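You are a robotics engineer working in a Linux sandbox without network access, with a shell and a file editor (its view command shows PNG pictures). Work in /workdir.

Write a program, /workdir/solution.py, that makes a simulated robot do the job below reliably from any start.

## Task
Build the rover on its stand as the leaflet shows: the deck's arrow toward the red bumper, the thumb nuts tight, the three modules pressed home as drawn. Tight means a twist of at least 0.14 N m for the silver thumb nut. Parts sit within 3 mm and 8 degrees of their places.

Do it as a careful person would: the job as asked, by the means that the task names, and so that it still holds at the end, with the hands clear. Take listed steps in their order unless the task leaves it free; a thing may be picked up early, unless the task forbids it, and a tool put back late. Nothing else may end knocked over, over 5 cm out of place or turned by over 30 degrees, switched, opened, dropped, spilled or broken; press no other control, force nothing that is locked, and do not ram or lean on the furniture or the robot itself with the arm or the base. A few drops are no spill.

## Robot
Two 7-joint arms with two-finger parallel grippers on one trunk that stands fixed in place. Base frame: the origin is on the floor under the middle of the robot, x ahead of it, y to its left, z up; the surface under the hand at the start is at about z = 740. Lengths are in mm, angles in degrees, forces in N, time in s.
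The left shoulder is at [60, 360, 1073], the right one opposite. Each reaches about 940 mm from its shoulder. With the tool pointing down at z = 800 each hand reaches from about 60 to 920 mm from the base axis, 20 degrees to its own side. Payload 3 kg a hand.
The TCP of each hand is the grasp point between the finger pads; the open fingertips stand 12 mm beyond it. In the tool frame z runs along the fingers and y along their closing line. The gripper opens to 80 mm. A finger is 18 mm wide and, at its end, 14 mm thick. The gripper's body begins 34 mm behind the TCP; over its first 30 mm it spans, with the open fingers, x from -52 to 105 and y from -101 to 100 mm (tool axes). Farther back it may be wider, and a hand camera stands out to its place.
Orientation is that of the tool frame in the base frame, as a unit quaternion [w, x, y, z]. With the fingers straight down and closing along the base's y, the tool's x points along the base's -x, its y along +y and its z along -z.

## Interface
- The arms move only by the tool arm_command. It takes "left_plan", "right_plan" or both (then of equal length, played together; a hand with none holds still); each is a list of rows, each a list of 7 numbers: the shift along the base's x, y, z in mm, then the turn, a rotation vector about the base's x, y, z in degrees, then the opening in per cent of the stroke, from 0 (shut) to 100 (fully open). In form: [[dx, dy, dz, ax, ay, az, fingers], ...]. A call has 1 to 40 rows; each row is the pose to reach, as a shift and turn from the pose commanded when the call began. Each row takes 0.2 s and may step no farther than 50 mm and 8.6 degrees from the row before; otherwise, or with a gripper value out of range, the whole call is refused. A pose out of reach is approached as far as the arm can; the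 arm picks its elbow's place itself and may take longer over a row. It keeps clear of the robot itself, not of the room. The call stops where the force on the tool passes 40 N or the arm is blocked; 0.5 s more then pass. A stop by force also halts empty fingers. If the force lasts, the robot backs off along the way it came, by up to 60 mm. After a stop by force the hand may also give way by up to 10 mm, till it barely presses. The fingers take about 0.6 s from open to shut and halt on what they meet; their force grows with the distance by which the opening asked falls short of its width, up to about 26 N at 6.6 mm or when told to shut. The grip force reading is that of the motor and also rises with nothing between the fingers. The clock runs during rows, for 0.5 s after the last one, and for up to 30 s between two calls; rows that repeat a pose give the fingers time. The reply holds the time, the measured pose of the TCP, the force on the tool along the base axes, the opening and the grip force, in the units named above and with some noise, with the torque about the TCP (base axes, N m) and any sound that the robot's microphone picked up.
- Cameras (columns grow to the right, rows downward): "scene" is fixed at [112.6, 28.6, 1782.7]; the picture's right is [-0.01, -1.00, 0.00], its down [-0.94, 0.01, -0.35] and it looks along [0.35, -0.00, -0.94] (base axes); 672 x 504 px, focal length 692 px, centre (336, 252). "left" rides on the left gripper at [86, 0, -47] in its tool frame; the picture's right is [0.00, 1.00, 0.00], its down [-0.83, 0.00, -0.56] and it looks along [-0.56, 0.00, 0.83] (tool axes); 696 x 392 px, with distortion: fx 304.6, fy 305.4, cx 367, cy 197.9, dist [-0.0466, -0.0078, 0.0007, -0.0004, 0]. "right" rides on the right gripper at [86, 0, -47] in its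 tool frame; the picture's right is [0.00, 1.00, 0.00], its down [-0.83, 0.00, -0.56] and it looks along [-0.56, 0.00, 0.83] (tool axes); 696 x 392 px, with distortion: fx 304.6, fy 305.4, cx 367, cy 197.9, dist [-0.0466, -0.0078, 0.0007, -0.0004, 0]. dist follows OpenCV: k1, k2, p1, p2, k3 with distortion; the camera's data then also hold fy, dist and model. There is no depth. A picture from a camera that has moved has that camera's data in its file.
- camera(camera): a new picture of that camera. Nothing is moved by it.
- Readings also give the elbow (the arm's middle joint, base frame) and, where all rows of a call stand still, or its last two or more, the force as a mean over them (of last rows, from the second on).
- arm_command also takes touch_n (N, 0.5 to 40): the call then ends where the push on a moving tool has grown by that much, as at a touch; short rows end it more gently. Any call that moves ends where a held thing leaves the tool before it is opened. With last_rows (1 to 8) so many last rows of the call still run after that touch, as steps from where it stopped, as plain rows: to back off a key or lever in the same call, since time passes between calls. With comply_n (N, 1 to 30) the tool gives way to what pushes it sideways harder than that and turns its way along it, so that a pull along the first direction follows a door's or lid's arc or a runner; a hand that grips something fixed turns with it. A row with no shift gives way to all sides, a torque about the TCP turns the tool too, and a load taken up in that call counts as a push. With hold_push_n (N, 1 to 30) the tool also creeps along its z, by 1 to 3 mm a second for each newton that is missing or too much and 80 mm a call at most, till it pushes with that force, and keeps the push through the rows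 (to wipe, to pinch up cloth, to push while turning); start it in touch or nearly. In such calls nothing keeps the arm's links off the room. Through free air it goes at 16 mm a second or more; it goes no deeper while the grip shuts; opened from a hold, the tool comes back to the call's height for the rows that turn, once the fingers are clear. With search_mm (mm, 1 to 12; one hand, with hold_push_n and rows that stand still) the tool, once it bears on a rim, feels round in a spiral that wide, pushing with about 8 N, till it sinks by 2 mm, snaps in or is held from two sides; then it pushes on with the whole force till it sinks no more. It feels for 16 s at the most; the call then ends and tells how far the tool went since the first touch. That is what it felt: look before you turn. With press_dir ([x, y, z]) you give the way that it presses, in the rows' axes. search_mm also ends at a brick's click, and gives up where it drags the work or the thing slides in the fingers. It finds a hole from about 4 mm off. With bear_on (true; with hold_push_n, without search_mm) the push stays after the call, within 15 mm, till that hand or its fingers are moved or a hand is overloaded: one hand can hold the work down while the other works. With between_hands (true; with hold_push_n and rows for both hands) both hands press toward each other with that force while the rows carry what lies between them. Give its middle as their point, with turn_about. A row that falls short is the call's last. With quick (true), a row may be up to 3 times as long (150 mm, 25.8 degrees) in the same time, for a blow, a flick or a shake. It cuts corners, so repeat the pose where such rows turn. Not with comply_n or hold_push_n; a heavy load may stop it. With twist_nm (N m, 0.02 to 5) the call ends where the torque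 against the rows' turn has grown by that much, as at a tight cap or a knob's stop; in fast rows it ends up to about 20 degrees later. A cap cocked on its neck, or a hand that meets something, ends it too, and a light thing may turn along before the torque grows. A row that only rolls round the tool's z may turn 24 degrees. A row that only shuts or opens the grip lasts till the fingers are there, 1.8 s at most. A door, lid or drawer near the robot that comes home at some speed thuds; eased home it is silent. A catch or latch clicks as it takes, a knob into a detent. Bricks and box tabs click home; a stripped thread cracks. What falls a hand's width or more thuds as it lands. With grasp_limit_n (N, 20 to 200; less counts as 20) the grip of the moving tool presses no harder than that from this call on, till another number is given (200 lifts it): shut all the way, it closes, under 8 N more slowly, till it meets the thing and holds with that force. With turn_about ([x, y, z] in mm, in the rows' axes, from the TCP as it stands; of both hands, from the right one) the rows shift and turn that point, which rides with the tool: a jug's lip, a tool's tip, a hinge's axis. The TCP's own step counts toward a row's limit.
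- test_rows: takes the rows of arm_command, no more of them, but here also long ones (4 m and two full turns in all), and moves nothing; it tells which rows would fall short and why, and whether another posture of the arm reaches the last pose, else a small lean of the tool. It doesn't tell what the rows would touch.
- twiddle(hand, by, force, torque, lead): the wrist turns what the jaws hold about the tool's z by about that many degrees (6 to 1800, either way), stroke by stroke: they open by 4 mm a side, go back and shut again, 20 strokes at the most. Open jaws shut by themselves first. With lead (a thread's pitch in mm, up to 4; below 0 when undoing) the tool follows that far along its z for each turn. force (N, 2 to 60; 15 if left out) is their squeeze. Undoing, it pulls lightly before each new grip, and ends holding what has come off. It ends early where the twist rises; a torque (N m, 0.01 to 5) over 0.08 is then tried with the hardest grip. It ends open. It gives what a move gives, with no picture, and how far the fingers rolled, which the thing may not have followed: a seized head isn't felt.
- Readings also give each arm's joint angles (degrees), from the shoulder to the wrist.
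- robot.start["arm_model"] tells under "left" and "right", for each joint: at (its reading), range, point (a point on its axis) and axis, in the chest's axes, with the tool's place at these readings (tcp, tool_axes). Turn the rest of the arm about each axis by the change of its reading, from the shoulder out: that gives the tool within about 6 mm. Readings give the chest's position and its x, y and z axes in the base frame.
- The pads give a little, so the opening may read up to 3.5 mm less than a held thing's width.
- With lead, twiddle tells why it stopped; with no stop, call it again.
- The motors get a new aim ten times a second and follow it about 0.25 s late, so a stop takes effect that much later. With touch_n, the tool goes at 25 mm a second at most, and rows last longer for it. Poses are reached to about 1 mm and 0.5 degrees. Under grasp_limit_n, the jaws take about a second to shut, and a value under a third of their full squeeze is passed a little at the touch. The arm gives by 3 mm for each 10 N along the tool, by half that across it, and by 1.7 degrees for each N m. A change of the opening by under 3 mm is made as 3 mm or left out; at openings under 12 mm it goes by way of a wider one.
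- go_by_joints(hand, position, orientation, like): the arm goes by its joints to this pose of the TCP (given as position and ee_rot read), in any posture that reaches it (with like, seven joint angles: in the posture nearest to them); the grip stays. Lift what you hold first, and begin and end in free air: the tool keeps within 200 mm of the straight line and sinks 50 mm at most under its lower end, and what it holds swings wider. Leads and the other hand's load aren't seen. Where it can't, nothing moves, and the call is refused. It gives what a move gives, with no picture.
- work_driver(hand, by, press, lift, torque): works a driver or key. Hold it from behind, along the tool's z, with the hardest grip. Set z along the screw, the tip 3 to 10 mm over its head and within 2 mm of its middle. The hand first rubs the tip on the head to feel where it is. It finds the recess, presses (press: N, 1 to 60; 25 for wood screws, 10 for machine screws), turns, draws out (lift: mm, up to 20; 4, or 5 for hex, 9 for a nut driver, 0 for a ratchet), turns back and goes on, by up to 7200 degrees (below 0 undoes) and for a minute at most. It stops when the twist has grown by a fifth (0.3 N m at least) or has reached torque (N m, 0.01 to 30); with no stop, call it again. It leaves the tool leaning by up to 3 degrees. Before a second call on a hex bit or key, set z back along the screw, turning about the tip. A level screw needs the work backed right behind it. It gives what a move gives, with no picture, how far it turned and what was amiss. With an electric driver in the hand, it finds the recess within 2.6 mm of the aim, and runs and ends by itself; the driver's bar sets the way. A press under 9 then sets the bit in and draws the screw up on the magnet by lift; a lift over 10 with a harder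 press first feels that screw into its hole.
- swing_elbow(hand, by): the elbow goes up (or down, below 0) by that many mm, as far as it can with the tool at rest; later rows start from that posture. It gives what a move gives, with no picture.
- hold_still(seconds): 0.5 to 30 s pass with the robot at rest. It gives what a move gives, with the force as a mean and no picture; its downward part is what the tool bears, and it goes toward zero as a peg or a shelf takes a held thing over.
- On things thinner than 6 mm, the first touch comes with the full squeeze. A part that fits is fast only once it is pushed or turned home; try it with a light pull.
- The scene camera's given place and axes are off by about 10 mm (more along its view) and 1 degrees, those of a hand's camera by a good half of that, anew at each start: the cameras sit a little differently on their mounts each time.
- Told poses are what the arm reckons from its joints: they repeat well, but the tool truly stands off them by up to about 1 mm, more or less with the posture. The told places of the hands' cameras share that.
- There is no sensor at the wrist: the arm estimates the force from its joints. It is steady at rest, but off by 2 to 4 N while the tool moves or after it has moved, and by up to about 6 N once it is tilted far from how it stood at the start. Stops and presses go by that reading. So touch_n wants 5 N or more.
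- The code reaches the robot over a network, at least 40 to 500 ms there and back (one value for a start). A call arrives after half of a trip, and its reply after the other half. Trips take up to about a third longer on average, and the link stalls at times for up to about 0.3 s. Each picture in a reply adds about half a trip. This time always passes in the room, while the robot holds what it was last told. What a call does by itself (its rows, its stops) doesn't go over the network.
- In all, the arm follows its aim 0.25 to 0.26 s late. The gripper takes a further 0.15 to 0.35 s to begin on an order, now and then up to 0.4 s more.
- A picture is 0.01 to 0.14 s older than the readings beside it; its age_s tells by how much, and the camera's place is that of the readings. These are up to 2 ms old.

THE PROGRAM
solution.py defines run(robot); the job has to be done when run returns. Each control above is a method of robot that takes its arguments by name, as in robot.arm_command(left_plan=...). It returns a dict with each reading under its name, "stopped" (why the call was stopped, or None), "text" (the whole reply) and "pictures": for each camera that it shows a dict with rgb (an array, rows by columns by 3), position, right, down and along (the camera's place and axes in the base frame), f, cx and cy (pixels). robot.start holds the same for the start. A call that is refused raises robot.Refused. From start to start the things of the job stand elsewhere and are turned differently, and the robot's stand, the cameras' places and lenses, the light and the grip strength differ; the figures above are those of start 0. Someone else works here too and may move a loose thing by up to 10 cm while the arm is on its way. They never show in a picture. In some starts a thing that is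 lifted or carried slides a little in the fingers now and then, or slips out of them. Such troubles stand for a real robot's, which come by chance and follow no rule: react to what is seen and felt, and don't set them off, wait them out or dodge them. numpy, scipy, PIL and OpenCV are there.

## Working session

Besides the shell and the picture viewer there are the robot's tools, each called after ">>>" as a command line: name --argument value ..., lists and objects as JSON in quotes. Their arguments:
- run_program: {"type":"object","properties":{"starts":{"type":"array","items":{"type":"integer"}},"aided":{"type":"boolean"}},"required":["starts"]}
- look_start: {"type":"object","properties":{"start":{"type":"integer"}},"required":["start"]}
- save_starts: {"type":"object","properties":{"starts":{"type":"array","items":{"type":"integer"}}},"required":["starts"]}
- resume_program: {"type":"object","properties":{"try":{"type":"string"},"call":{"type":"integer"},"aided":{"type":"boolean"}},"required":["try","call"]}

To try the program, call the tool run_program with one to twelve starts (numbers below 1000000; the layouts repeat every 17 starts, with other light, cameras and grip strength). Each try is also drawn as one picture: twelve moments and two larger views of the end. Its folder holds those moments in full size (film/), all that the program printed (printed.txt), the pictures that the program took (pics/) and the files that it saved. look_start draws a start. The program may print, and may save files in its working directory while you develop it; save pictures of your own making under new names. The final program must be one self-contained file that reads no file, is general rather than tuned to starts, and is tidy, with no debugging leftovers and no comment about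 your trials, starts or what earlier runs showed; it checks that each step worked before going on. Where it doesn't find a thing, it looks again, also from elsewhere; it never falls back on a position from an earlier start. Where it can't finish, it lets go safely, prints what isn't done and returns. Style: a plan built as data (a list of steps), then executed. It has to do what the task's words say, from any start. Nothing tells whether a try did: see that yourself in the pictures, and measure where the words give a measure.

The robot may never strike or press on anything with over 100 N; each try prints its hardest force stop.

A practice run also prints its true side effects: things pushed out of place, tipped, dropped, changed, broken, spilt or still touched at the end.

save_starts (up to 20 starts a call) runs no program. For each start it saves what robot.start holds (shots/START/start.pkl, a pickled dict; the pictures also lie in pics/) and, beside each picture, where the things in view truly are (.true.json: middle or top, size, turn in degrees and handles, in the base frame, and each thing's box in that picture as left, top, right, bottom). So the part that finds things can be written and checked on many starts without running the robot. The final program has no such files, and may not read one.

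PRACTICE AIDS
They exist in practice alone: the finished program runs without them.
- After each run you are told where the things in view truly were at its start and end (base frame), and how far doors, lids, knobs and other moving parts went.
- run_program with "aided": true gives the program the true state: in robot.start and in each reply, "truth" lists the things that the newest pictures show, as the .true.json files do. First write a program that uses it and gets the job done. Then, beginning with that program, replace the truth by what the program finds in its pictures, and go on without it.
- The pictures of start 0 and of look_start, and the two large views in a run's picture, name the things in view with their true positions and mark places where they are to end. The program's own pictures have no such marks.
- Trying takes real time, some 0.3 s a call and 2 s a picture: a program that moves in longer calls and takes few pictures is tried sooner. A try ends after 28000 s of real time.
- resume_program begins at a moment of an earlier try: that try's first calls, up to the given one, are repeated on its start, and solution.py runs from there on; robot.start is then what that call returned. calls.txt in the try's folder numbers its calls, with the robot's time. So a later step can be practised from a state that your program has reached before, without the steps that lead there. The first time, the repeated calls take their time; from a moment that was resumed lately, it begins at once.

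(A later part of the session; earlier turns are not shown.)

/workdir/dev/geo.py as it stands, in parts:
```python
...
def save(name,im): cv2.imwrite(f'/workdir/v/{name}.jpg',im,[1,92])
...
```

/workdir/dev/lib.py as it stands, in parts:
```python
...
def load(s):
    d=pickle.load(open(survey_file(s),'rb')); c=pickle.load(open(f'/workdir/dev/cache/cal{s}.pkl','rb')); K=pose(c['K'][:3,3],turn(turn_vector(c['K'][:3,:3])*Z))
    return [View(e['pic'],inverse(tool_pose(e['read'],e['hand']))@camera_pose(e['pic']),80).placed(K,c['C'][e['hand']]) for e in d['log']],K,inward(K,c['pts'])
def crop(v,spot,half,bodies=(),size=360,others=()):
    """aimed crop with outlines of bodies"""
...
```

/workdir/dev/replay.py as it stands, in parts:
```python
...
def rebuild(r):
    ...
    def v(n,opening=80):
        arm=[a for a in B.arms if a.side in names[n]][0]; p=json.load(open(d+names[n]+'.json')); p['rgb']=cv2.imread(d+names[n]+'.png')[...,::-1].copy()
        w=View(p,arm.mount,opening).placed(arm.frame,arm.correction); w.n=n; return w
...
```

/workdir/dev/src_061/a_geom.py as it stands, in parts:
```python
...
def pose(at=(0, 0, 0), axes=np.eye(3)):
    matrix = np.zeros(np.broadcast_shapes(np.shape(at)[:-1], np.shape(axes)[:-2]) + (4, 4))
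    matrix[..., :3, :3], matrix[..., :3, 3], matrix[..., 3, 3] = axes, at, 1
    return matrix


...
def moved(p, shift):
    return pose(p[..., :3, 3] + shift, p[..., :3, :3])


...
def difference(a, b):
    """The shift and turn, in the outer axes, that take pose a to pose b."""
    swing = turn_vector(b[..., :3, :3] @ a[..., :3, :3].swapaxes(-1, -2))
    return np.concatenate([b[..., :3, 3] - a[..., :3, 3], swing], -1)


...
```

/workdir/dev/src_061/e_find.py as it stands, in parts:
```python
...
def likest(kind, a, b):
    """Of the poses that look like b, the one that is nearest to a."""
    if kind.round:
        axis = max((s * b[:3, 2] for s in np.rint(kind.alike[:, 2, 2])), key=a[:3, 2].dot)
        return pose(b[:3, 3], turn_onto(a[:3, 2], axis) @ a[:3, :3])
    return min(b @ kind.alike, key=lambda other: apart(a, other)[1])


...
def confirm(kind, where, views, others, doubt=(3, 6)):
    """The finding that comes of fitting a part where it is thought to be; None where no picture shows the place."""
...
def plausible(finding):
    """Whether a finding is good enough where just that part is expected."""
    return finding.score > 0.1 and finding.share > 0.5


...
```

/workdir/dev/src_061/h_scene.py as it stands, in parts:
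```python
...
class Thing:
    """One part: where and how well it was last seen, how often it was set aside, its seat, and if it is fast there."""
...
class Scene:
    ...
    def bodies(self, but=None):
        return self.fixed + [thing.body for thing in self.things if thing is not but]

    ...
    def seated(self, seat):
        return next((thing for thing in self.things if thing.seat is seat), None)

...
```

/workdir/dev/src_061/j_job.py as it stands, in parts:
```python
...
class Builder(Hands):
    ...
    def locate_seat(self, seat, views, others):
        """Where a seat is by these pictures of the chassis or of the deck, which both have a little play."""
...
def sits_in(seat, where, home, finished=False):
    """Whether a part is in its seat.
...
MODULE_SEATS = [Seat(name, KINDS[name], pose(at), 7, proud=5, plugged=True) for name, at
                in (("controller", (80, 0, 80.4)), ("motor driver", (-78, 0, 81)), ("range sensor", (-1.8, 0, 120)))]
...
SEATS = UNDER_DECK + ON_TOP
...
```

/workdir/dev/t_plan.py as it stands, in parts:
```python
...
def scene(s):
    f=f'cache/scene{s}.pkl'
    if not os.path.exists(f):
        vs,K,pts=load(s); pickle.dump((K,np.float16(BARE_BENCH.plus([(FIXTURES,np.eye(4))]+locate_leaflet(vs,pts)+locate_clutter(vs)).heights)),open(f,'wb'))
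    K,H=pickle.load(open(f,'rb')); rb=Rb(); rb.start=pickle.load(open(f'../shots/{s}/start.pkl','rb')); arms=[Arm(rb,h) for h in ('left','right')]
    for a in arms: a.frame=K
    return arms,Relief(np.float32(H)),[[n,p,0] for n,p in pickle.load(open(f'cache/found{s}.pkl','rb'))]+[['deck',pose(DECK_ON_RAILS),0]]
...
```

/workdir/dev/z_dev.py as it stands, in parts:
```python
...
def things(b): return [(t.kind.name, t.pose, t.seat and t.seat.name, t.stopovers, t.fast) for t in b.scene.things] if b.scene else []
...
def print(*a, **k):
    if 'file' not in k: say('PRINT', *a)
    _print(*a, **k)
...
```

View /workdir/v/s1190.jpg

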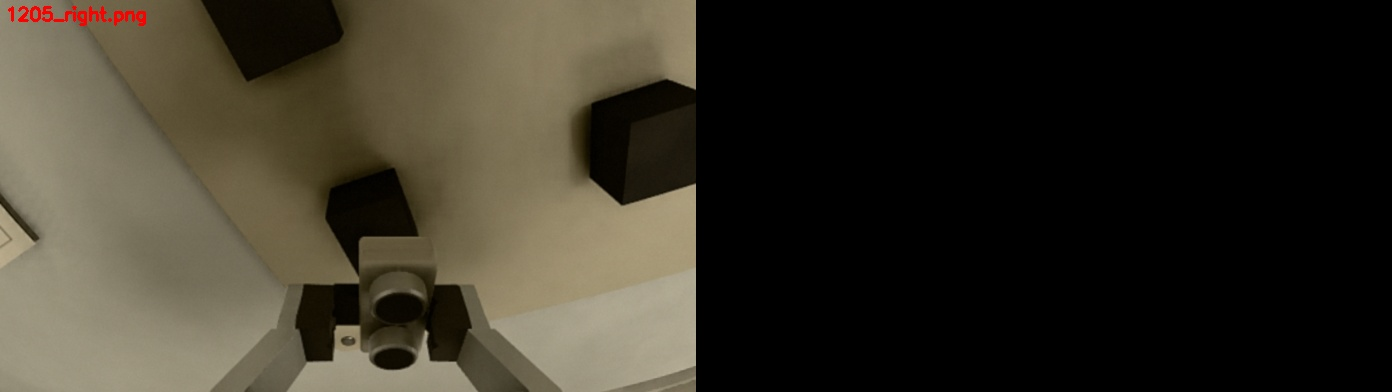

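```bash
cd /workdir; python - <<'E'
import cv2, numpy as np, glob, os
d='runs/061_start1190/pics/'
fs=sorted([f for f in os.listdir(d) if f.endswith('.png')], key=lambda f:int(f.split('_')[0]))
print(len(fs), fs[-22:])
ims=[]
for f in fs[-16:]:
    im=cv2.imread(d+f); cv2.putText(im,f,(5,20),0,0.6,(0,0,255),2); ims.append(cv2.resize(im,None,fx=.7,fy=.7,interpolation=cv2.INTER_AREA))
cv2.imwrite('v/s1190.jpg',np.vstack([np.hstack(ims[i:i+4]) for i in range(0,len(ims),4)]))
E
```

```text
134 ['1195_right.png', '1205_right.png', '1211_right.png', '1216_right.png', '1227_right.png', '1252_right.png', '1255_right.png', '1258_right.png', '1261_right.png', '1264_right.png', '1267_right.png', '1270_right.png', '1274_right.png', '1277_right.png', '1280_right.png', '1283_right.png', '1286_right.png', '1289_right.png', '1292_right.png', '1296_right.png', '1300_right.png', '1303_right.png']
```

View /workdir/v/s1190.jpg

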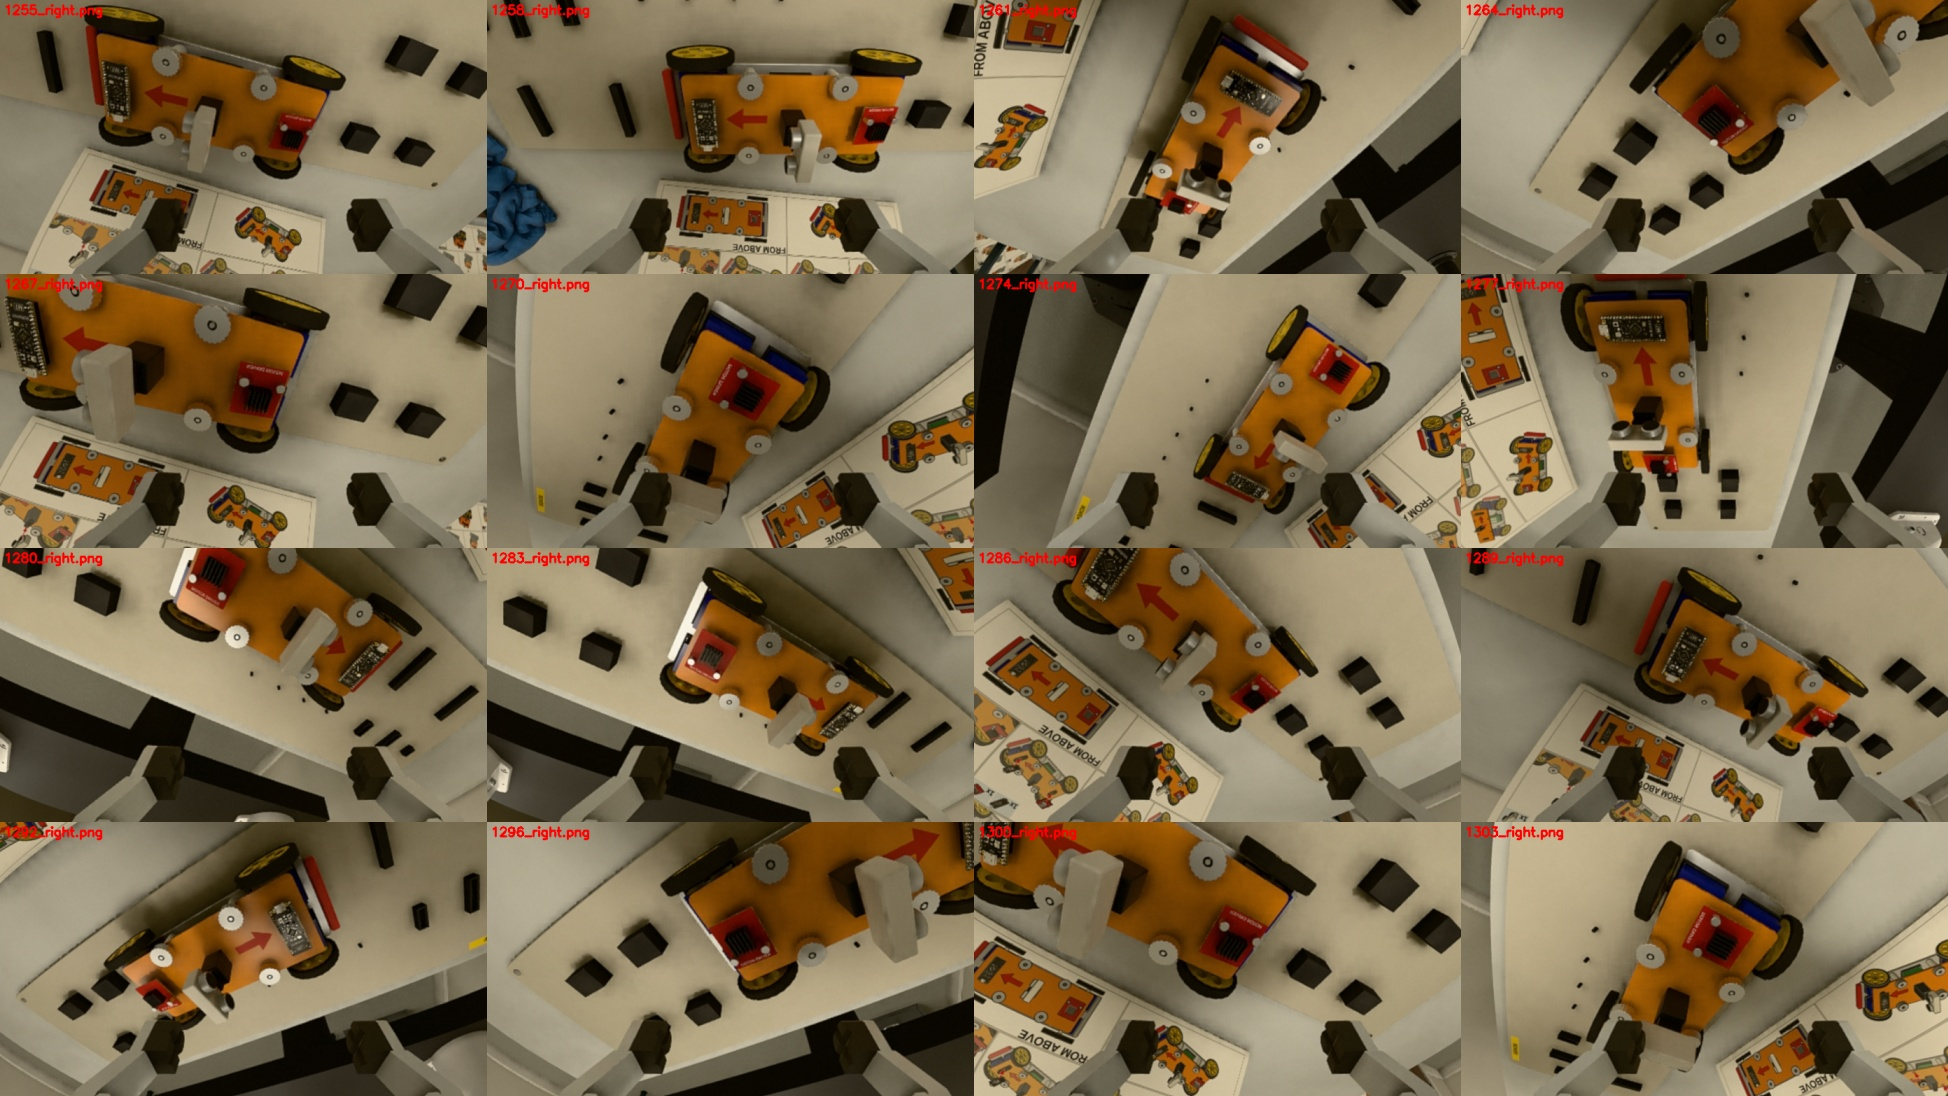

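```bash
cd /workdir/dev; cat > t_1190.py <<'E'
from replay import *
B=rebuild('61/1190')
B.scene.things=[]
for s in SEATS:
    t=Thing(s.kind,s.pose.copy()); t.seat=s; t.fast=True; B.scene.things.append(t)
seat=MODULE_SEATS[1]; thing=B.scene.seated(seat)
ims=[]
for ns in ((1252,1255,1258,1261),(1264,1267,1270),(1283,1286,1289,1292),(1296,1300,1303)):
    views=[B.v(n) for n in ns]
    home=B.locate_seat(seat,views,B.scene.bodies())
    print(ns,'home',difference(seat.pose,home))
    for high in (0,2.5,5):
        f=confirm(seat.kind,moved(home,high*Z),views,B.scene.bodies(thing),(1.5,3))
        print('  ',high,round(f.score,2),round(f.share,2),difference(home,likest(seat.kind,home,f.pose)),plausible(f),sits_in(seat,f.pose,home,True))
    if len(ns)==3: ims+=[crop(v,seat.pose[:3,3],32,[(seat.kind.shape,home)]) for v in views]
save('c1190',ims,3)
E
timeout 550 python t_1190.py
```

```text
(1252, 1255, 1258, 1261) home [ 0.91 -0.01 -0.19  0.   -0.    0.11]
   0 1.32 0.61 [-1.41 -0.26  0.07 -0.   -6.78  0.02] True False
   2.5 1.29 0.61 [-1.39 -0.28  0.11  0.02 -6.82 -0.02] True False
   5 1.29 0.56 [-1.39 -0.18  0.15 -0.32 -6.75  0.02] True False
(1264, 1267, 1270) home [ 0.01 -0.01  0.03  0.    0.    0.07]
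   0 1.43 0.48 [-0.29  0.09  0.48 -1.4  -5.39  0.02] False True
   2.5 1.42 0.47 [-0.3   0.08  0.54 -1.39 -5.32  0.01] False True
   5 1.38 0.39 [-1.02  0.02  1.71 -0.88 -0.87  0.32] False True
(1283, 1286, 1289, 1292) home [ 0.77 -0.03 -0.36  0.   -0.    0.1 ]
   0 1.24 0.6 [-0.8  -0.36  0.42  0.17 -6.5  -0.27] True False
   2.5 1.22 0.6 [-0.8  -0.37  0.45  0.17 -6.53 -0.26] True False
   5 1.21 0.6 [-0.8  -0.37  0.48  0.16 -6.57 -0.27] True False
(1296, 1300, 1303) home [ 0.24 -0.06 -0.1  -0.   -0.    0.06]
   0 1.47 0.5 [-0.55  0.22  0.5  -2.29 -6.12 -0.04] False False
   2.5 1.47 0.48 [-0.59  0.21  0.58 -2.37 -5.98 -0.08] False False
   5 1.44 0.47 [-0.71  0.22  0.8  -2.21 -5.14 -0.56] False True
```

View /workdir/v/c1190.jpg

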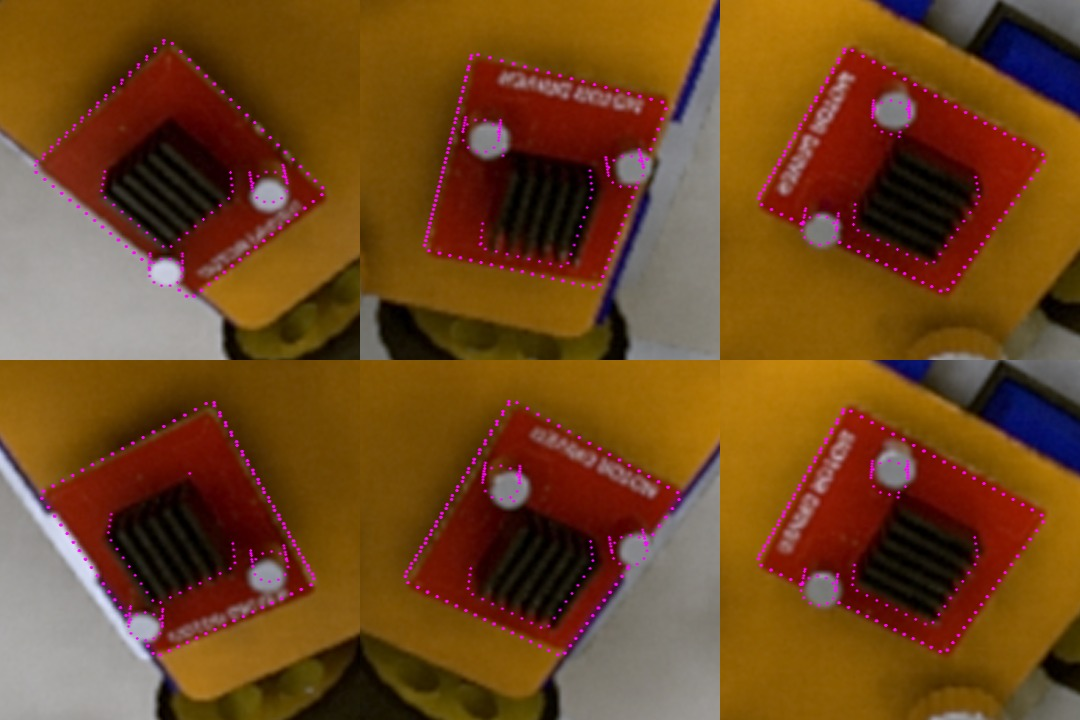

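```bash
cd /workdir/dev; cat > t_tilt.py <<'E'
from replay import *
r=sys.argv[1]
B=rebuild(r)
B.scene.things=[]
for s in SEATS:
    t=Thing(s.kind,s.pose.copy()); t.seat=s; t.fast=True; B.scene.things.append(t)
views=[B.v(n) for n in B.ns[-7:]]
out=r
for seat in MODULE_SEATS:
    thing=B.scene.seated(seat)
    home=B.locate_seat(seat,views,B.scene.bodies())
    f=confirm(seat.kind,home,views,B.scene.bodies(thing),(1.5,3))
    out+=f"\n   {seat.name:13s} {f.score:.2f} {f.share:.2f} {difference(home,likest(seat.kind,home,f.pose))}"
print(out)
E
nproc; for s in 1190 1191 1192 1193 1196 1197 1198 1200 1201 1204 1206; do echo 61/$s; done | timeout 570 xargs -P 4 -n1 python t_tilt.py 2>&1 | tail -60; ls ../runs/061_start1190; grep -n -i -A12 "motor driver\|DRIVER =" src/b_kit.py | head -80
```

```text
2
61/1191
   controller    0.93 0.74 [ 0.3  -0.9   0.15  1.35  2.25 -0.69]
   motor driver  1.79 0.64 [-0.2   0.22  0.12  3.03 -1.39  0.21]
   range sensor  0.36 0.58 [-0.02 -0.19 -0.95 -0.37 -0.38  0.72]
61/1193
   controller    1.00 0.68 [-0.29 -0.39  0.35 -0.03  3.81  0.07]
   motor driver  1.36 0.65 [-0.26  0.05 -0.18  0.02 -0.38 -0.14]
   range sensor  0.44 0.56 [-0.81 -0.14  0.15  0.11 -0.58 -0.14]
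61/1190
   controller    1.00 0.62 [-0.05  0.2  -0.22  0.17  0.34 -0.19]
   motor driver  1.54 0.49 [-0.62  0.36  0.45 -1.48 -5.54 -0.32]
   range sensor  0.64 0.50 [ 0.12 -0.41  0.01  0.71 -1.13  0.45]
61/1192
   controller    0.99 0.73 [-0.08  0.29  0.24 -0.74  4.99 -0.21]
   motor driver  1.35 0.56 [-0.44 -0.   -0.27  0.19 -0.94  0.33]
   range sensor  0.38 0.55 [ 0.68 -0.09 -0.17  0.23  4.01 -0.71]
61/1196
   controller    1.02 0.71 [-0.03 -0.09  0.41 -0.01  2.76  0.1 ]
   motor driver  1.50 0.59 [ 0.   -0.05 -0.23  0.02  0.73 -0.11]
   range sensor  0.45 0.56 [-0.5   0.04 -0.01  0.87 -0.78 -0.28]
61/1198
   controller    0.91 0.68 [ 0.37 -0.14  0.35 -0.92  2.71  0.38]
   motor driver  1.42 0.58 [ 0.27 -0.35 -0.31 -0.87 -0.44  0.51]
   range sensor  0.34 0.56 [ 0.06 -0.11  0.05  0.27 -0.06 -0.2 ]
61/1197
   controller    1.04 0.67 [-0.3  -0.28  0.43  0.59  0.51  0.27]
   motor driver  1.38 0.56 [ 0.01  0.03 -0.16 -0.13 -0.3  -0.23]
   range sensor  0.40 0.53 [-0.71 -0.46 -0.16  0.8   0.92 -0.02]
61/1200
   controller    1.03 0.70 [-0.09 -0.1   0.51 -0.13  0.12 -0.11]
   motor driver  1.48 0.67 [ 0.19 -0.23 -0.18  0.24 -0.86 -0.08]
   range sensor  0.31 0.46 [-0.34  0.29  0.15 -1.31  0.31 -0.85]
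61/1201
   controller    0.92 0.78 [-0.1  -0.15  0.04  0.33  1.11  0.12]
   motor driver  1.60 0.65 [ 0.17 -0.08 -0.32 -0.2   0.45 -0.58]
   range sensor  0.49 0.62 [ 0.16 -0.11  0.19  0.35 -0.46  0.22]
61/1206
   controller    0.72 0.74 [ 0.44  0.22 -0.22  0.35  2.21  0.58]
   motor driver  1.58 0.60 [-0.54 -0.16 -0.51 -0.16 -4.08  0.43]
   range sensor  0.56 0.60 [-0.17  0.33  0.2   1.81 -0.63 -0.25]
61/1204
   controller    1.05 0.72 [-0.26  0.08 -0.27 -0.13  2.7  -0.19]
   motor driver  1.38 0.62 [-0.45 -0.15 -0.47 -0.19 -0.38  0.18]
   range sensor  0.42 0.59 [-0.34  0.09 -0.64  0.19  0.43 -0.72]
calls.txt
film
film.png
pics
printed.txt
solution.py
41:DRIVER = Shape([box(RED, (34, 40, 0.1), (0, 0, 0)), box(PALE, (34, 40, 1.5), (0, 0, -0.8)),
42-                box(RED, (34, 40, 0.1), (0, 0, -1.6)), box(DARK, (5.5, 25, 8), (0, 0, -5.6)),
43-                box(DARK, (15.6, 15.6, 9), (0, 3.1, 4.5))] + [rod(METAL, 6, 6.8, (x, -9, 3.4)) for x in (-12.5, 12.5)])
44-CONTROLLER = Shape([box(DARK, (21, 51, 1.3), (0, 0, -0.65)), box(DARK, (5.5, 40.4, 8), (0, 0, -5.3)),
45-                    box(METAL, (7.6, 5.6, 2.6), (0, 25.1, 1.3)), box(METAL, (3.8, 3, 0.8), (4, -9.2, 0.4)),
46-                    box(METAL, (13, 2.2, 0.1), (0, -14.2, 0)), box(METAL, (16, 3, 0.1), (0, 23.8, 0))]
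47-                   + [box(METAL, (3.6, 4.3, 1.2), (x, 13.8, 0.6)) for x in (-4.1, 4.1)]
48-                   + [box(METAL, (2.4, 50, 0.6), (x, 0, 0.3)) for x in (-9.3, 9.3)], step=1.5)
49-SONAR = Shape([box(WHITE, (11.6, 46, 22), (0, 0, 0)), box(DARK, (5.5, 14.6, 8), (2, 0, -15))]
50-              + [rod(METAL, 16, 7, (9.3, y, 0), 0) for y in (-13, 13)]
51-              + [rod(DARK, 13, 0.1, (12.8, y, 0), 0) for y in (-13, 13)])
52-
53-STROKE, FINGERTIP = 80, 12.5
--
140:    Kind("motor driver", 1, DRIVER, [Grip((0, 0, -0.8), (34, 40, 0), 0), Grip((0, 0, -0.8), (34, 40, 0), 1, 0.1),
141-                                     Grip((0, 3.1, 4.5), (15.6, 15.6, 9), 1, 0.6)],
142-         [Z, (0.5, 0, 0.87), (-0.5, 0, 0.87), -Z]),
143-    Kind("controller", 1, CONTROLLER, [Grip((0, 0, -0.6), (21, 51, 0), 0), Grip((0, 1.2, 0), (8, 53.4, 0), 1, 1.5),
144-                                       Grip((0, 0, -5.3), (5.5, 40.4, 8), 1, 1)],
145-         [Z, (1, 0, 1), (-1, 0, 1), -Z]),
146-    Kind("range sensor", 1, SONAR, [Grip((0, 0, 0), (12, 46, 22), 1), Grip((3.5, 0, 0), (18.6, 16, 10), 0, 1),
147-                                    Grip((2, 0, -4), (5.5, 14.6, 30), 2, 1)], [X, Y, -Y, -X, -Z], [Z]),
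148-    Kind("thumb nut", 4, NUT, [Grip((0, 0, 1.5), (0, 21.4, 9), 1), Grip((0, 0, 0), (9, 9, 12), 2, 0.5)],
149-         [Z, X, -Z], [], ROUND),
150-    Kind("spacer", 4, SPACER,
151-         [Grip((0, 0, 0), (0, 12, 24), 1), Grip((0, 0, 0), (8, 8, 24), 2, 0.5), Grip((3.5, 0, 0), (4, 4, 24), 2, 4)],
152-         [Z, X], [], ROUND + [turn(half / 2) @ (180 * X) for half in ROUND]),
```

```bash
cd /workdir; f=$(ls shots/*/pics/*scene*.true.json | head -1); python - <<E
import json
d=json.load(open("$f"))
d=d if isinstance(d,list) else d.get('things',d)
for x in d:
    if 'driver' in x['name'] or 'sensor' in x['name']: print(x)
E
sed -n 1085,1186p runs/061_start1190/calls.txt | awk '{printf "%s:%s:%s  ", $1,$2,substr($4,1,6)} END{print ""}'; ls runs/061_start1190/pics | grep png | sort -n | tail -32 | tr '\n' ' '; cat dev/x_kept.py dev/x_1034.py dev/build.sh
```

```text
{'name': 'motor driver', 'centre': [494.0, -294.0, 757.0], 'size': [34.0, 40.0, 19.0], 'yaw': 31.0, 'tilt': 30, 'foot_top_z': [741.0, 774.0], 'box': [540, 257, 575, 282]}
1085:1638.6:arm_co  1086:1639.6:arm_co  1087:1641.3:arm_co  1088:1645.8:go_by_  1089:1648.3:arm_co  1090:1649.4:hold_s  1091:1649.5:camera  1092:1651.0:arm_co  1093:1651.8:arm_co  1094:1652.7:arm_co  1095:1653.5:arm_co  1096:1654.3:arm_co  1097:1655.1:arm_co  1098:1655.9:arm_co  1099:1656.8:arm_co  1100:1657.6:arm_co  1101:1658.4:arm_co  1102:1659.3:arm_co  1103:1660.1:arm_co  1104:1660.9:arm_co  1105:1661.7:arm_co  1106:1662.5:arm_co  1107:1663.4:arm_co  1108:1664.2:arm_co  1109:1665.0:arm_co  1110:1665.8:arm_co  1111:1666.6:arm_co  1112:1667.5:arm_co  1113:1668.3:arm_co  1114:1669.1:arm_co  1115:1670.0:arm_co  1116:1670.8:arm_co  1117:1671.6:arm_co  1118:1673.8:arm_co  1119:1675.3:arm_co  1120:1677.1:arm_co  1121:1681.5:arm_co  1122:1683.4:go_by_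  1123:1686.4:arm_co  1124:1687.5:hold_s  1125:1687.7:camera  1126:1689.0:arm_co  1127:1690.1:arm_co  1128:1693.3:go_by_  1129:1695.9:arm_co  1130:1697.0:hold_s  1131:1697.1:camera  1132:1699.1:arm_co  1133:1700.7:arm_co  1134:1702.2:arm_co  1135:1703.6:arm_co  1136:1704.6:arm_co  1137:1706.8:arm_co  1138:1711.3:go_by_  1139:1716.5:arm_co  1140:1717.7:hold_s  1141:1717.8:camera  1142:1719.9:arm_co  1143:1721.1:arm_co  1144:1722.9:arm_co  1145:1726.3:go_by_  1146:1727.4:hold_s  1147:1727.5:camera  1148:1729.0:arm_co  1149:1731.1:go_by_  1150:1732.3:arm_co  1151:1733.4:hold_s  1152:1733.5:camera  1153:1735.9:arm_co  1154:1737.5:arm_co  1155:1738.4:arm_co  1156:1740.3:arm_co  1157:1741.9:arm_co  1158:1742.9:arm_co  1159:1744.9:arm_co  1160:1748.7:go_by_  1161:1750.7:arm_co  1162:1751.8:hold_s  1163:1751.9:camera  1164:1753.5:arm_co  1165:1754.3:arm_co  1166:1755.1:arm_co  1167:1755.9:arm_co  1168:1756.7:arm_co  1169:1757.5:arm_co  1170:1758.3:arm_co  1171:1759.2:arm_co  1172:1760.0:arm_co  1173:1760.8:arm_co  1174:1761.7:arm_co  1175:1762.5:arm_co  1176:1763.3:arm_co  1177:1764.1:arm_co  1178:1764.9:arm_co  1179:1765.8:arm_co  1180:1767.3:arm_co  1181:1768.7:arm_co  1182:1770.5:arm_co  1183:1772.0:arm_co  1184:1773.1:arm_co  1185:1775.6:go_by_  1186:1776.7:hold_s  
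998_right.png 1015_right.png 1021_right.png 1097_right.png 1102_right.png 1117_right.png 1140_right.png 1144_right.png 1154_right.png 1189_right.png 1195_right.png 1205_right.png 1211_right.png 1216_right.png 1227_right.png 1252_right.png 1255_right.png 1258_right.png 1261_right.png 1264_right.png 1267_right.png 1270_right.png 1274_right.png 1277_right.png 1280_right.png 1283_right.png 1286_right.png 1289_right.png 1292_right.png 1296_right.png 1300_right.png 1303_right.png def kept(robot):
    """Builder in a resumed state of a final-build try, with the calibration from cache; seats up to the nuts are filled."""
    now = robot.start; robot.start = pickle.load(open(SAVED, 'rb')); b = Builder(robot); _B[0] = b
    arms, fixed, things = pickle.load(open(KEPT, 'rb'))
    for a, (f, c) in zip(b.arms, arms):
        a.reply = now; a.commanded = tool_pose(now, a.side); a.jaws = float(a.reading('opening')); a.frame, a.correction = f, c
    b.scene = Scene([(Shape([Solid(*x) for x in s], st), p) for s, st, p in fixed])
    for seat in SEATS[:-3]:
        t = Thing(seat.kind, seat.pose); t.seat = seat; t.fast = seat in NUT_SEATS; b.scene.things.append(t)
    b.scene.things += [Thing(KINDS[n], p) for n, p in things if n in ('controller', 'motor driver', 'range sensor')]
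    return b
def _run(robot):
    b = kept(robot); seat = MODULE_SEATS[0]
    arm = min(b.arms, key=lambda a: a.tool[2, 3]); b.working = arm
    thing = b.scene.loose(seat.kind)[0]
    thing.pose, thing.seat = seat.pose, seat
    b.scene.things = [t for t in b.scene.things if t.seat or t.kind.name == 'motor driver']
    b.scene.things.append(Thing(KINDS['range sensor'], pose((-280, -92.5, 38))))
    attempt(b, Step('press the controller', Builder.press, [seat], 4))
    b.withdraw()
#!/usr/bin/env bash
# build.sh            -> final solution;  build.sh dev "python lines" [extra file] -> with logging wrapper
cd /workdir/dev
cat src/*.py > ../solution.py
if [ "$1" = dev ]; then cat z_dev.py >> ../solution.py; [ -n "$3" ] && cat $3 >> ../solution.py; echo "$2" >> ../solution.py; fi
python -m py_compile ../solution.py && wc -l ../solution.py
```

```bash
cd /workdir; cat dev/src/f_arm.py; cat dev/z_dev.py
```

```text
# ---------------------------------------------------------------- the arms

class Linkage:
    """The kinematics of one arm, for many postures at once."""

    def __init__(self, start, side):
        model, chest = start["arm_model"][side], pose(start["chest position"], np.transpose(start["chest axes"]))
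        self.zero, self.points = np.array(model["at"]), outward(chest, model["point"])
        self.axes = unit(model["axis"]) @ chest[:3, :3].T
        self.tool = tool_pose(start, side)
        self.low, self.high = np.array(model["range"], float).T
        self.low[3], self.low[5], self.high[3] = 27, -26, 176

    def forward(self, joints):
        """Tool poses, wrist places, and how the tools move with each joint (in units of 200 mm and of radians)."""
        axes, at, spins, pivots = np.eye(3)[None], np.zeros((len(joints), 3)), [], []
        for axis, point, change in zip(self.axes, self.points, np.radians(joints - self.zero).T[..., None, None]):
            pivots.append(at + axes @ point)
            cross = np.cross(np.eye(3), axis)
            axes = axes @ (np.eye(3) + np.sin(change) * cross + (1 - np.cos(change)) * (cross @ cross))
            spins.append(axes @ axis)
            at = pivots[-1] - axes @ point
        tools, spins = pose(at, axes) @ self.tool, np.stack(spins, 1)
        sweeps = np.cross(spins, tools[:, None, :3, 3] - np.stack(pivots, 1)) / 200
        return tools, pivots[5], np.concatenate([sweeps, spins], 2)

    def solve(self, tools):
        """Elbow-up postures for tool poses, their wrist places, and their strain: from 0, infinite out of reach."""
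        wrists = tools[:, :3, 3] - 200 * tools[:, :3, 2] - self.points[0]
        bearing = np.degrees(np.arctan2(wrists[:, 1], wrists[:, 0]))
        yaw = np.degrees(np.arctan2(-tools[:, 1, 0] - tools[:, 0, 1], tools[:, 1, 1] - tools[:, 0, 0]))
        way = np.sign(self.axes[0, 2])
        joints = np.tile([0.0, 15, 0, 120, 0, 45, 0], (len(tools), 1))
        joints[:, 0], joints[:, 6] = way * bearing, way * (bearing - yaw)
        ease = np.array([1, 1, 0.05, 1, 1, 1, 1])[:, None]
        for _ in range(10):
            reached, wrists, rates = self.forward(joints)
            miss = difference(reached, tools) / np.repeat([200, np.degrees(1)], 3)
            push = np.linalg.solve(rates.swapaxes(1, 2) @ (ease * rates) + 1e-3 * np.eye(6), miss[..., None])
            change = np.degrees(ease * rates @ push)[..., 0]
            joints += change * np.minimum(1, 25 / (abs(change).max(1, keepdims=True) + 1e-9))
        middle = (self.low[6] + self.high[6]) / 2
        joints[:, 6] = (joints[:, 6] - middle + 180) % 360 + middle - 180
        room = np.minimum(joints - self.low, self.high - joints).min(1)
        strain = ramp(room, 25, 6) ** 2 + ramp(abs(joints[:, 4]), 45, 130) + ramp(abs(joints[:, 2]), 10, 30)
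        fine = (room > 6) & (length(miss) < 0.01) & (abs(joints[:, 4]) < 130) & (abs(joints[:, 2]) < 30)
        return joints, wrists, np.where(fine, strain, np.inf)


def tool_pose(readings, side):
    w, x, y, z = readings[side + "_ee_rot"]
    return pose(readings[side + "_position"], Rotation.from_quat([x, y, z, w]).as_matrix())


def tool_axes(yaw, lean=0):
    """Fingers down; the camera looks toward yaw, and more steeply as lean grows."""
    return turn(yaw * Z) @ turn((180 + lean) * Y)


def backed_off(tools, far):
    return tools @ pose(-far * Z)


class Setback(Exception):
    """Something didn't go as planned and has to be tried anew, after a look round the spot if one is given."""

    def __init__(self, message, spot=None):
        super().__init__(message)
        self.spot = spot


class Arm:
    """One arm with its hand, its camera and what it holds. Its poses are in the frame that it has been given."""

    def __init__(self, robot, side):
        self.robot, self.side, self.outside = robot, side, 1 if side == "left" else -1
        self.linkage = Linkage(robot.start, side)
        self.reply, self.commanded, self.jaws = robot.start, tool_pose(robot.start, side), STROKE
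        self.mount = inverse(self.commanded) @ camera_pose(robot.start["pictures"][side])
        self.frame, self.correction = np.eye(4), np.eye(4)
        self.load, self.held, self.barred, self.snapped = None, np.eye(4), [], False

    def reading(self, name):
        return np.array(self.reply[f"{self.side}_{name}"], float)

    @property
    def tool(self):
        return inverse(self.frame) @ tool_pose(self.reply, self.side)

    @property
    def aim(self):
        return inverse(self.frame) @ self.commanded

    def strain(self, tools):
        """How awkward these tool poses are for this arm; infinite where it can't take them."""
        _, wrists, strain = self.linkage.solve(self.frame @ tools)
        ends = np.array([wrists, (self.frame @ tools)[:, :3, 3]])
        crossing = np.max(-self.outside * ends[..., 1], 0)
        other_arm = length(ends[..., :2] - self.linkage.points[0, :2] * (1, -1)).min(0)
        folded = length(wrists - self.linkage.points[1])
        along, _, high = inward(self.frame, wrists).T
        fine = (crossing < 280) & (high > 165) & (along < WALL - 95) & (other_arm > 235) & (wrists[:, 0] > 120)
        strain = strain + ramp(crossing, 0, 280) ** 2 + ramp(high, 215, 165) + ramp(other_arm, 300, 235)
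        strain += ramp(folded, 280, 220) + ramp(wrists[:, 0], 200, 120)
        for mm, degrees in (apart(refused, tools) for refused in self.barred):
            strain += 6 * ramp(mm, 160, 80) * ramp(degrees, 60, 15)
        return np.where(fine, strain, np.inf)

    def play(self, poses, jaws=None, **guards):
        """Takes the tool through poses, with one opening or one for each; tells whether it went all the way."""
        openings = np.broadcast_to(np.clip(self.jaws if jaws is None else jaws, 0, STROKE), len(poses))
        for first in range(0, len(poses), 40):
            part = self.frame @ np.array(poses[first:first + 40])
            rows = np.c_[difference(self.commanded, part), 100 * openings[first:first + 40] / STROKE]
            self.reply = self.robot.arm_command(**{f"{self.side}_plan": rows.tolist()}, **guards)
            self.commanded, self.jaws = part[-1], rows[-1, 6] * STROKE / 100
            self.snapped |= self.heard("snap")
            short = "out of reach" in self.reply["text"]
            if short:
                self.barred.append(poses[-1])
            if short or self.reply["stopped"]:
                self.commanded = tool_pose(self.reply, self.side)
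                return False
        return True

    def slide(self, goal, step=35, **guards):
        """Goes straight to a pose, so many mm a row, and slower at the end."""
        six = difference(self.aim, goal)
        count = int(np.ceil(max(length(six[:3]) / step, length(six[3:]) / 7, 1)))
        shares = np.r_[np.arange(1, count), count - 0.3, count] / count
        return self.play(stepped(self.aim, shares[:, None] * six), **guards)

    def set_jaws(self, opening):
        if abs(opening - self.jaws) > 1:
            self.play([self.aim] * 2, opening)
        return self.reading("opening")

    def grip(self, limit=200):
        self.play([self.aim] * 2, 0, grasp_limit_n=limit)
        return self.reading("opening")

    def heard(self, sound):
        return any(line.startswith("heard") and sound in line for line in self.reply["text"].splitlines())

    def posture(self, goal):
        joints = self.linkage.solve((self.frame @ goal)[None])[0]
        return np.clip(joints[0], self.linkage.low + 2, self.linkage.high - 2)

    def swing(self, goal, like=None):
        """Goes to a pose by the joints, and ends with the elbow up; tells whether the robot found a way."""
        target, like = self.frame @ goal, self.posture(goal) if like is None else like
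        x, y, z, w = Rotation.from_matrix(target[:3, :3]).as_quat().tolist()
        try:
            self.reply = self.robot.go_by_joints(hand=self.side, position=target[:3, 3].tolist(),
                                                 orientation=[w, x, y, z], like=like.tolist())
        except self.robot.Refused:
            return False
        self.commanded = target
        if self.reply["stopped"] or max(apart(self.tool, goal)) > 4:
            self.commanded = tool_pose(self.reply, self.side)
            raise self.stoppage()
        return True

    def stoppage(self):
        """The setback of a move that fell short; where the hand met something, it names the spot under it."""
        why = self.reply["stopped"] or "no way there"
        return Setback(f"the {self.side} hand didn't get all the way ({why})",
                       self.tool[:3, 3] - 30 * Z if "force" in why else None)

    def cross(self, goal):
        """Swings to a pose, in short hops where the robot finds no long way; a pose that it won't take is barred."""
        if self.swing(goal):
            return True
        postures = np.linspace(self.reading("joint angles"), self.posture(goal), 6)[1:-1]
        for number, (hop, posture) in enumerate(zip(inverse(self.frame) @ self.linkage.forward(postures)[0], postures)):
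            if (self.swing(hop, posture) or number < 2 and self.slide(hop, 20)) and self.swing(goal):
                return True
        self.barred.append(goal)
        return False

    def settle(self, goal, within=0.3, **guards):
        """Creeps to a pose till the tool is measured there; the aim then differs by what the joints stick."""
        free = self.slide(goal, 6, **guards)
        for _ in range(4):
            miss = difference(self.tool, goal)
            if not free or length(self.reading("wrist_force")) > 9 or not within < length(miss[:3] * (1, 1, 0.5)) < 3:
                break
            free = self.play([stepped(self.aim, 0.7 * miss)])
        return free and apart(self.tool, goal)[0] < 2

    def sink(self, lowest, lag=2.6):
        """Lowers the tool to a height, or till it lags behind its aim, as it does by 3 mm for each 10 N."""
        free = self.tool[2, 3] - self.aim[2, 3]
        while self.tool[2, 3] > lowest and self.tool[2, 3] - self.aim[2, 3] < free + lag:
            if not self.slide(moved(self.aim, -np.clip(self.tool[2, 3] - lowest, 1, lag + 0.4) * Z), 3):
                break

    def eyes(self, tools):
        return (tools @ self.mount @ self.correction)[..., :3, 3]

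    def viewpoint(self, spot, far, axes):
        """The tool pose, with these axes, from which the camera looks at a spot."""
        camera = self.mount @ self.correction
        return pose(spot - axes @ outward(camera, (0, -0.1 * far, far)), axes)

    def pause(self, seconds):
        self.reply = self.robot.hold_still(seconds=seconds)

    def look(self):
        self.pause(0.5)
        picture = self.robot.camera(camera=self.side)["pictures"][self.side]
        return View(picture, self.mount, self.reading("opening")).placed(self.frame, self.correction)


# ================================================================ development wrapper
import pickle, time, os, sys, traceback, glob
np.set_printoptions(precision=1, suppress=True, linewidth=200)
cv2.setNumThreads(1)
_OUT = open('log.txt', 'w'); _T0 = time.time(); _TR = []; _N = [0]; _TS = [0]
def say(*a): print(f'#{_N[0]}', *a, file=_OUT, flush=True)
def fmt(p): return f"({p[0,3]:.1f},{p[1,3]:.1f},{p[2,3]:.1f} t{angle(p[:3,2],Z):.0f})"
def six(a, b): return ' '.join(f'{v:.1f}' for v in difference(a, b))
class Spy:
    def __init__(s, r): s.r = r; s.start = r.start; s.Refused = r.Refused
    def __getattr__(s, name):
        def call(**k):
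            t = time.time()
            try: r = getattr(s.r, name)(**k)
            except s.Refused as e: say('REFUSED', name, e); raise
            if r.get('truth'): _TR.append((_N[0] + 1, r['truth'])); pickle.dump(_TR, open('truth.pkl', 'wb'))
            _N[0] += 1; _TS[0] = r.get('time_s', _TS[0])
            h = k.get('hand') or ('left' if 'left_plan' in k else 'right' if 'right_plan' in k else None)
            extra = [l[:170] for l in r['text'].split('\n') if not l.startswith(('left_', 'right_', 'chest', 'time_s', 'stops so far', 'left joints allow', 'right joints allow'))]
            if h: say('  .', name[:3], h[0], len(k.get(h + '_plan', [])), r[h + '_position'], 'F', r[h + '_wrist_force'], 'M', r[h + '_wrist_torque'], 'op', r[h + '_opening'], r[h + '_finger_force'], f"q{np.array(r[h + '_joint angles']).astype(int).tolist()} {time.time() - t:.1f}s")
            if h and extra: say('  NOTE', extra)
            return r
        return call
def wrap(owner, name, after=None, before=None):
    f = owner[name] if isinstance(owner, dict) else getattr(owner, name)
    def g(*a, **k):
        m = before(*a, **k) if before else None
        r = f(*a, **k)
        if after: after(r, m, *a, **k)
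        return r
    g.__name__ = name
    owner.__setitem__(name, g) if isinstance(owner, dict) else setattr(owner, name, g)
_B = [None]; os.makedirs('views', exist_ok=True)
def things(b): return [(t.kind.name, t.pose, t.seat and t.seat.name, t.stopovers, t.fast) for t in b.scene.things] if b.scene else []
def _look(v, m, arm):
    d = {k: x for k, x in v.__dict__.items() if k != 'rgb'}
    pickle.dump(dict(view=d, png=cv2.imencode('.png', v.rgb)[1], side=arm.side, things=things(_B[0]), load=arm.load and _B[0].scene.things.index(arm.load), held=arm.held, frame=arm.frame, correction=arm.correction), open(f'views/{_N[0]}.pkl', 'wb')); say('  look')
wrap(Arm, 'look', _look)
wrap(Hands, 'take', before=lambda s, t, tr: say('TAKE', t.kind.name, fmt(t.pose), f"{tr.arm.side} c{tr.cost:.1f} w{tr.width:.0f} op{tr.pick.opening:.0f}/{tr.put.opening:.0f} {angle(tr.pick.tool[:3,2],-Z):.0f}/{angle(tr.put.tool[:3,2],-Z):.0f} ->", fmt(tr.put.tool @ tr.held)))
wrap(Hands, 'refind', lambda r, m, s, t, v: say(' refind', six(m, t.pose)), lambda s, t, v: t.pose)
wrap(Hands, 'study_load', lambda r, m, s, a: say(' held', six(m, a.held)), lambda s, a: a.held)
wrap(Builder, 'follow_board', lambda r, m, s, *a: m is not s.arms[0].frame and say('REANCHOR', six(np.eye(4), inverse(m) @ s.arms[0].frame)), lambda s, *a: s.arms[0].frame)
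wrap(Builder, 'locate_seat', lambda r, m, s, seat, *a: say(' seat', six(seat.pose, r)))
wrap(Hands, 'drag', lambda r, m, s, t: say('DRAG', t.kind.name, r, fmt(m), fmt(t.pose)), lambda s, t: t.pose)
wrap(Arm, 'sink', lambda r, m, a, low, *x: say(f' sink {a.load and a.load.kind.name} above {a.tool[2,3] - low:.1f}', fmt(a.tool @ a.held), 'F', a.reading('wrist_force')))
wrap(Builder, 'push', lambda r, m, s, a, low, *x: say(f' push snap {a.snapped} above {a.tool[2,3] - low - 3:.1f}', 'F', a.reading('wrist_force')))
wrap(Builder, 'stroke', lambda r, m, s, a, t, a0, a1, *x: say(f' stroke {a1 - a0} twist {r[1]:.2f}', fmt(r[0])))
wrap(Arm, 'settle', lambda r, m, a, g, *x, **k: say('  settle', r, _N[0] - m, six(g, a.tool)), lambda *a, **k: _N[0])
wrap(globals(), 'confirm', lambda r, m, k, w, *a, **kw: say('  confirm', k.name, r and f'{r.score:.2f}/{r.share:.2f} {six(w, r.pose)}'))
wrap(globals(), 'identify', lambda r, m, spot, *a: say('  identify', spot, r and f'{r.kind.name} {r.score:.2f}/{r.share:.2f} {fmt(r.pose)}'))
wrap(globals(), 'fit', lambda r, m, sh, st, *a, **k: sys._getframe(2).f_code.co_name not in ('search', 'confirm') and say('  fit', sys._getframe(2).f_code.co_name, f'{r[1]:.2f}', six(st, r[0])))
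_print = print
def print(*a, **k):
    if 'file' not in k: say('PRINT', *a)
    _print(*a, **k)
def checkpoint(b, n):
    arms = [{k: x for k, x in a.__dict__.items() if k not in ('robot', 'linkage', 'reply', 'load')} | dict(link=a.linkage.__dict__) for a in b.arms]
    extra = {k: v for k, v in b.__dict__.items() if k not in ('arms', 'scene', 'working')}
    pickle.dump(dict(step=n, arms=arms, extra=extra, working=b.working and b.working.side, things=things(b), fixed=[([tuple(x) for x in s.solids], s.step, p) for s, p in b.scene.fixed[2:]]), open(f'ck{_N[0]}.pkl', 'wb'))
def restore(robot, f):
    d = pickle.load(open(f, 'rb')); b = Builder.__new__(Builder); b.arms = []; b.__dict__.update(d['extra'])
    for x in d['arms']:
        a = Arm.__new__(Arm); a.linkage = Linkage.__new__(Linkage); a.linkage.__dict__.update(x.pop('link')); a.__dict__.update(x, robot=robot, reply=robot.start, load=None, snapped=False); b.arms.append(a)
    b.working = next((a for a in b.arms if a.side == d['working']), None)
    b.scene = Scene([(Shape([Solid(*x) for x in s], st), p) for s, st, p in d['fixed']])
    for n, p, seat, so, *fast in d['things']:
        t = Thing(KINDS[n], p); t.fast = any(fast); t.stopovers = so; t.seat = next((s for s in SEATS if s.name == seat), None); b.scene.things.append(t)
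    return b, d['step']
RESUME, UNTIL, ONLY = None, 99, None
_attempt, _run, _Builder_init = attempt, run, Builder.__init__
def attempt(b, step, *a, **k):
    _B[0] = b; n = [s.name for s in PLAN].index(step.name) if step.name in [s.name for s in PLAN] else -1
    if n == UNTIL: checkpoint(b, n)
    if n >= UNTIL: return True
    say('STEP', n, step.name, f'sim {_TS[0]:.0f} real {time.time() - _T0:.0f} cpu {time.process_time():.0f}')
    if b.scene and n >= 0: checkpoint(b, n)
    return _attempt(b, step, *a, **k)
def run(robot):
    robot = Spy(robot)
    try:
        if RESUME:
            b, n = restore(robot, RESUME); _B[0] = b; _N[0] = int(RESUME.split('ck')[-1][:-4])
            if callable(ONLY): ONLY(b)
            else:
                for step in [PLAN[k] for k in ONLY] if ONLY else PLAN[n:]:
                    if not attempt(b, step) and step.needed: break
                b.withdraw()
        else: _run(robot)
    except Exception: say('CRASH', traceback.format_exc()); raise
    import resource
    say('END', f'sim {_TS[0]:.0f} real {time.time() - _T0:.0f} cpu {time.process_time():.0f} mem {resource.getrusage(0).ru_maxrss >> 10}')
```

>>> save_starts --starts '[1190]'

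```text
shots/1190: start.pkl, pics/000_scene.true.json, pics/000_right.true.json, pics/000_left.true.json
```

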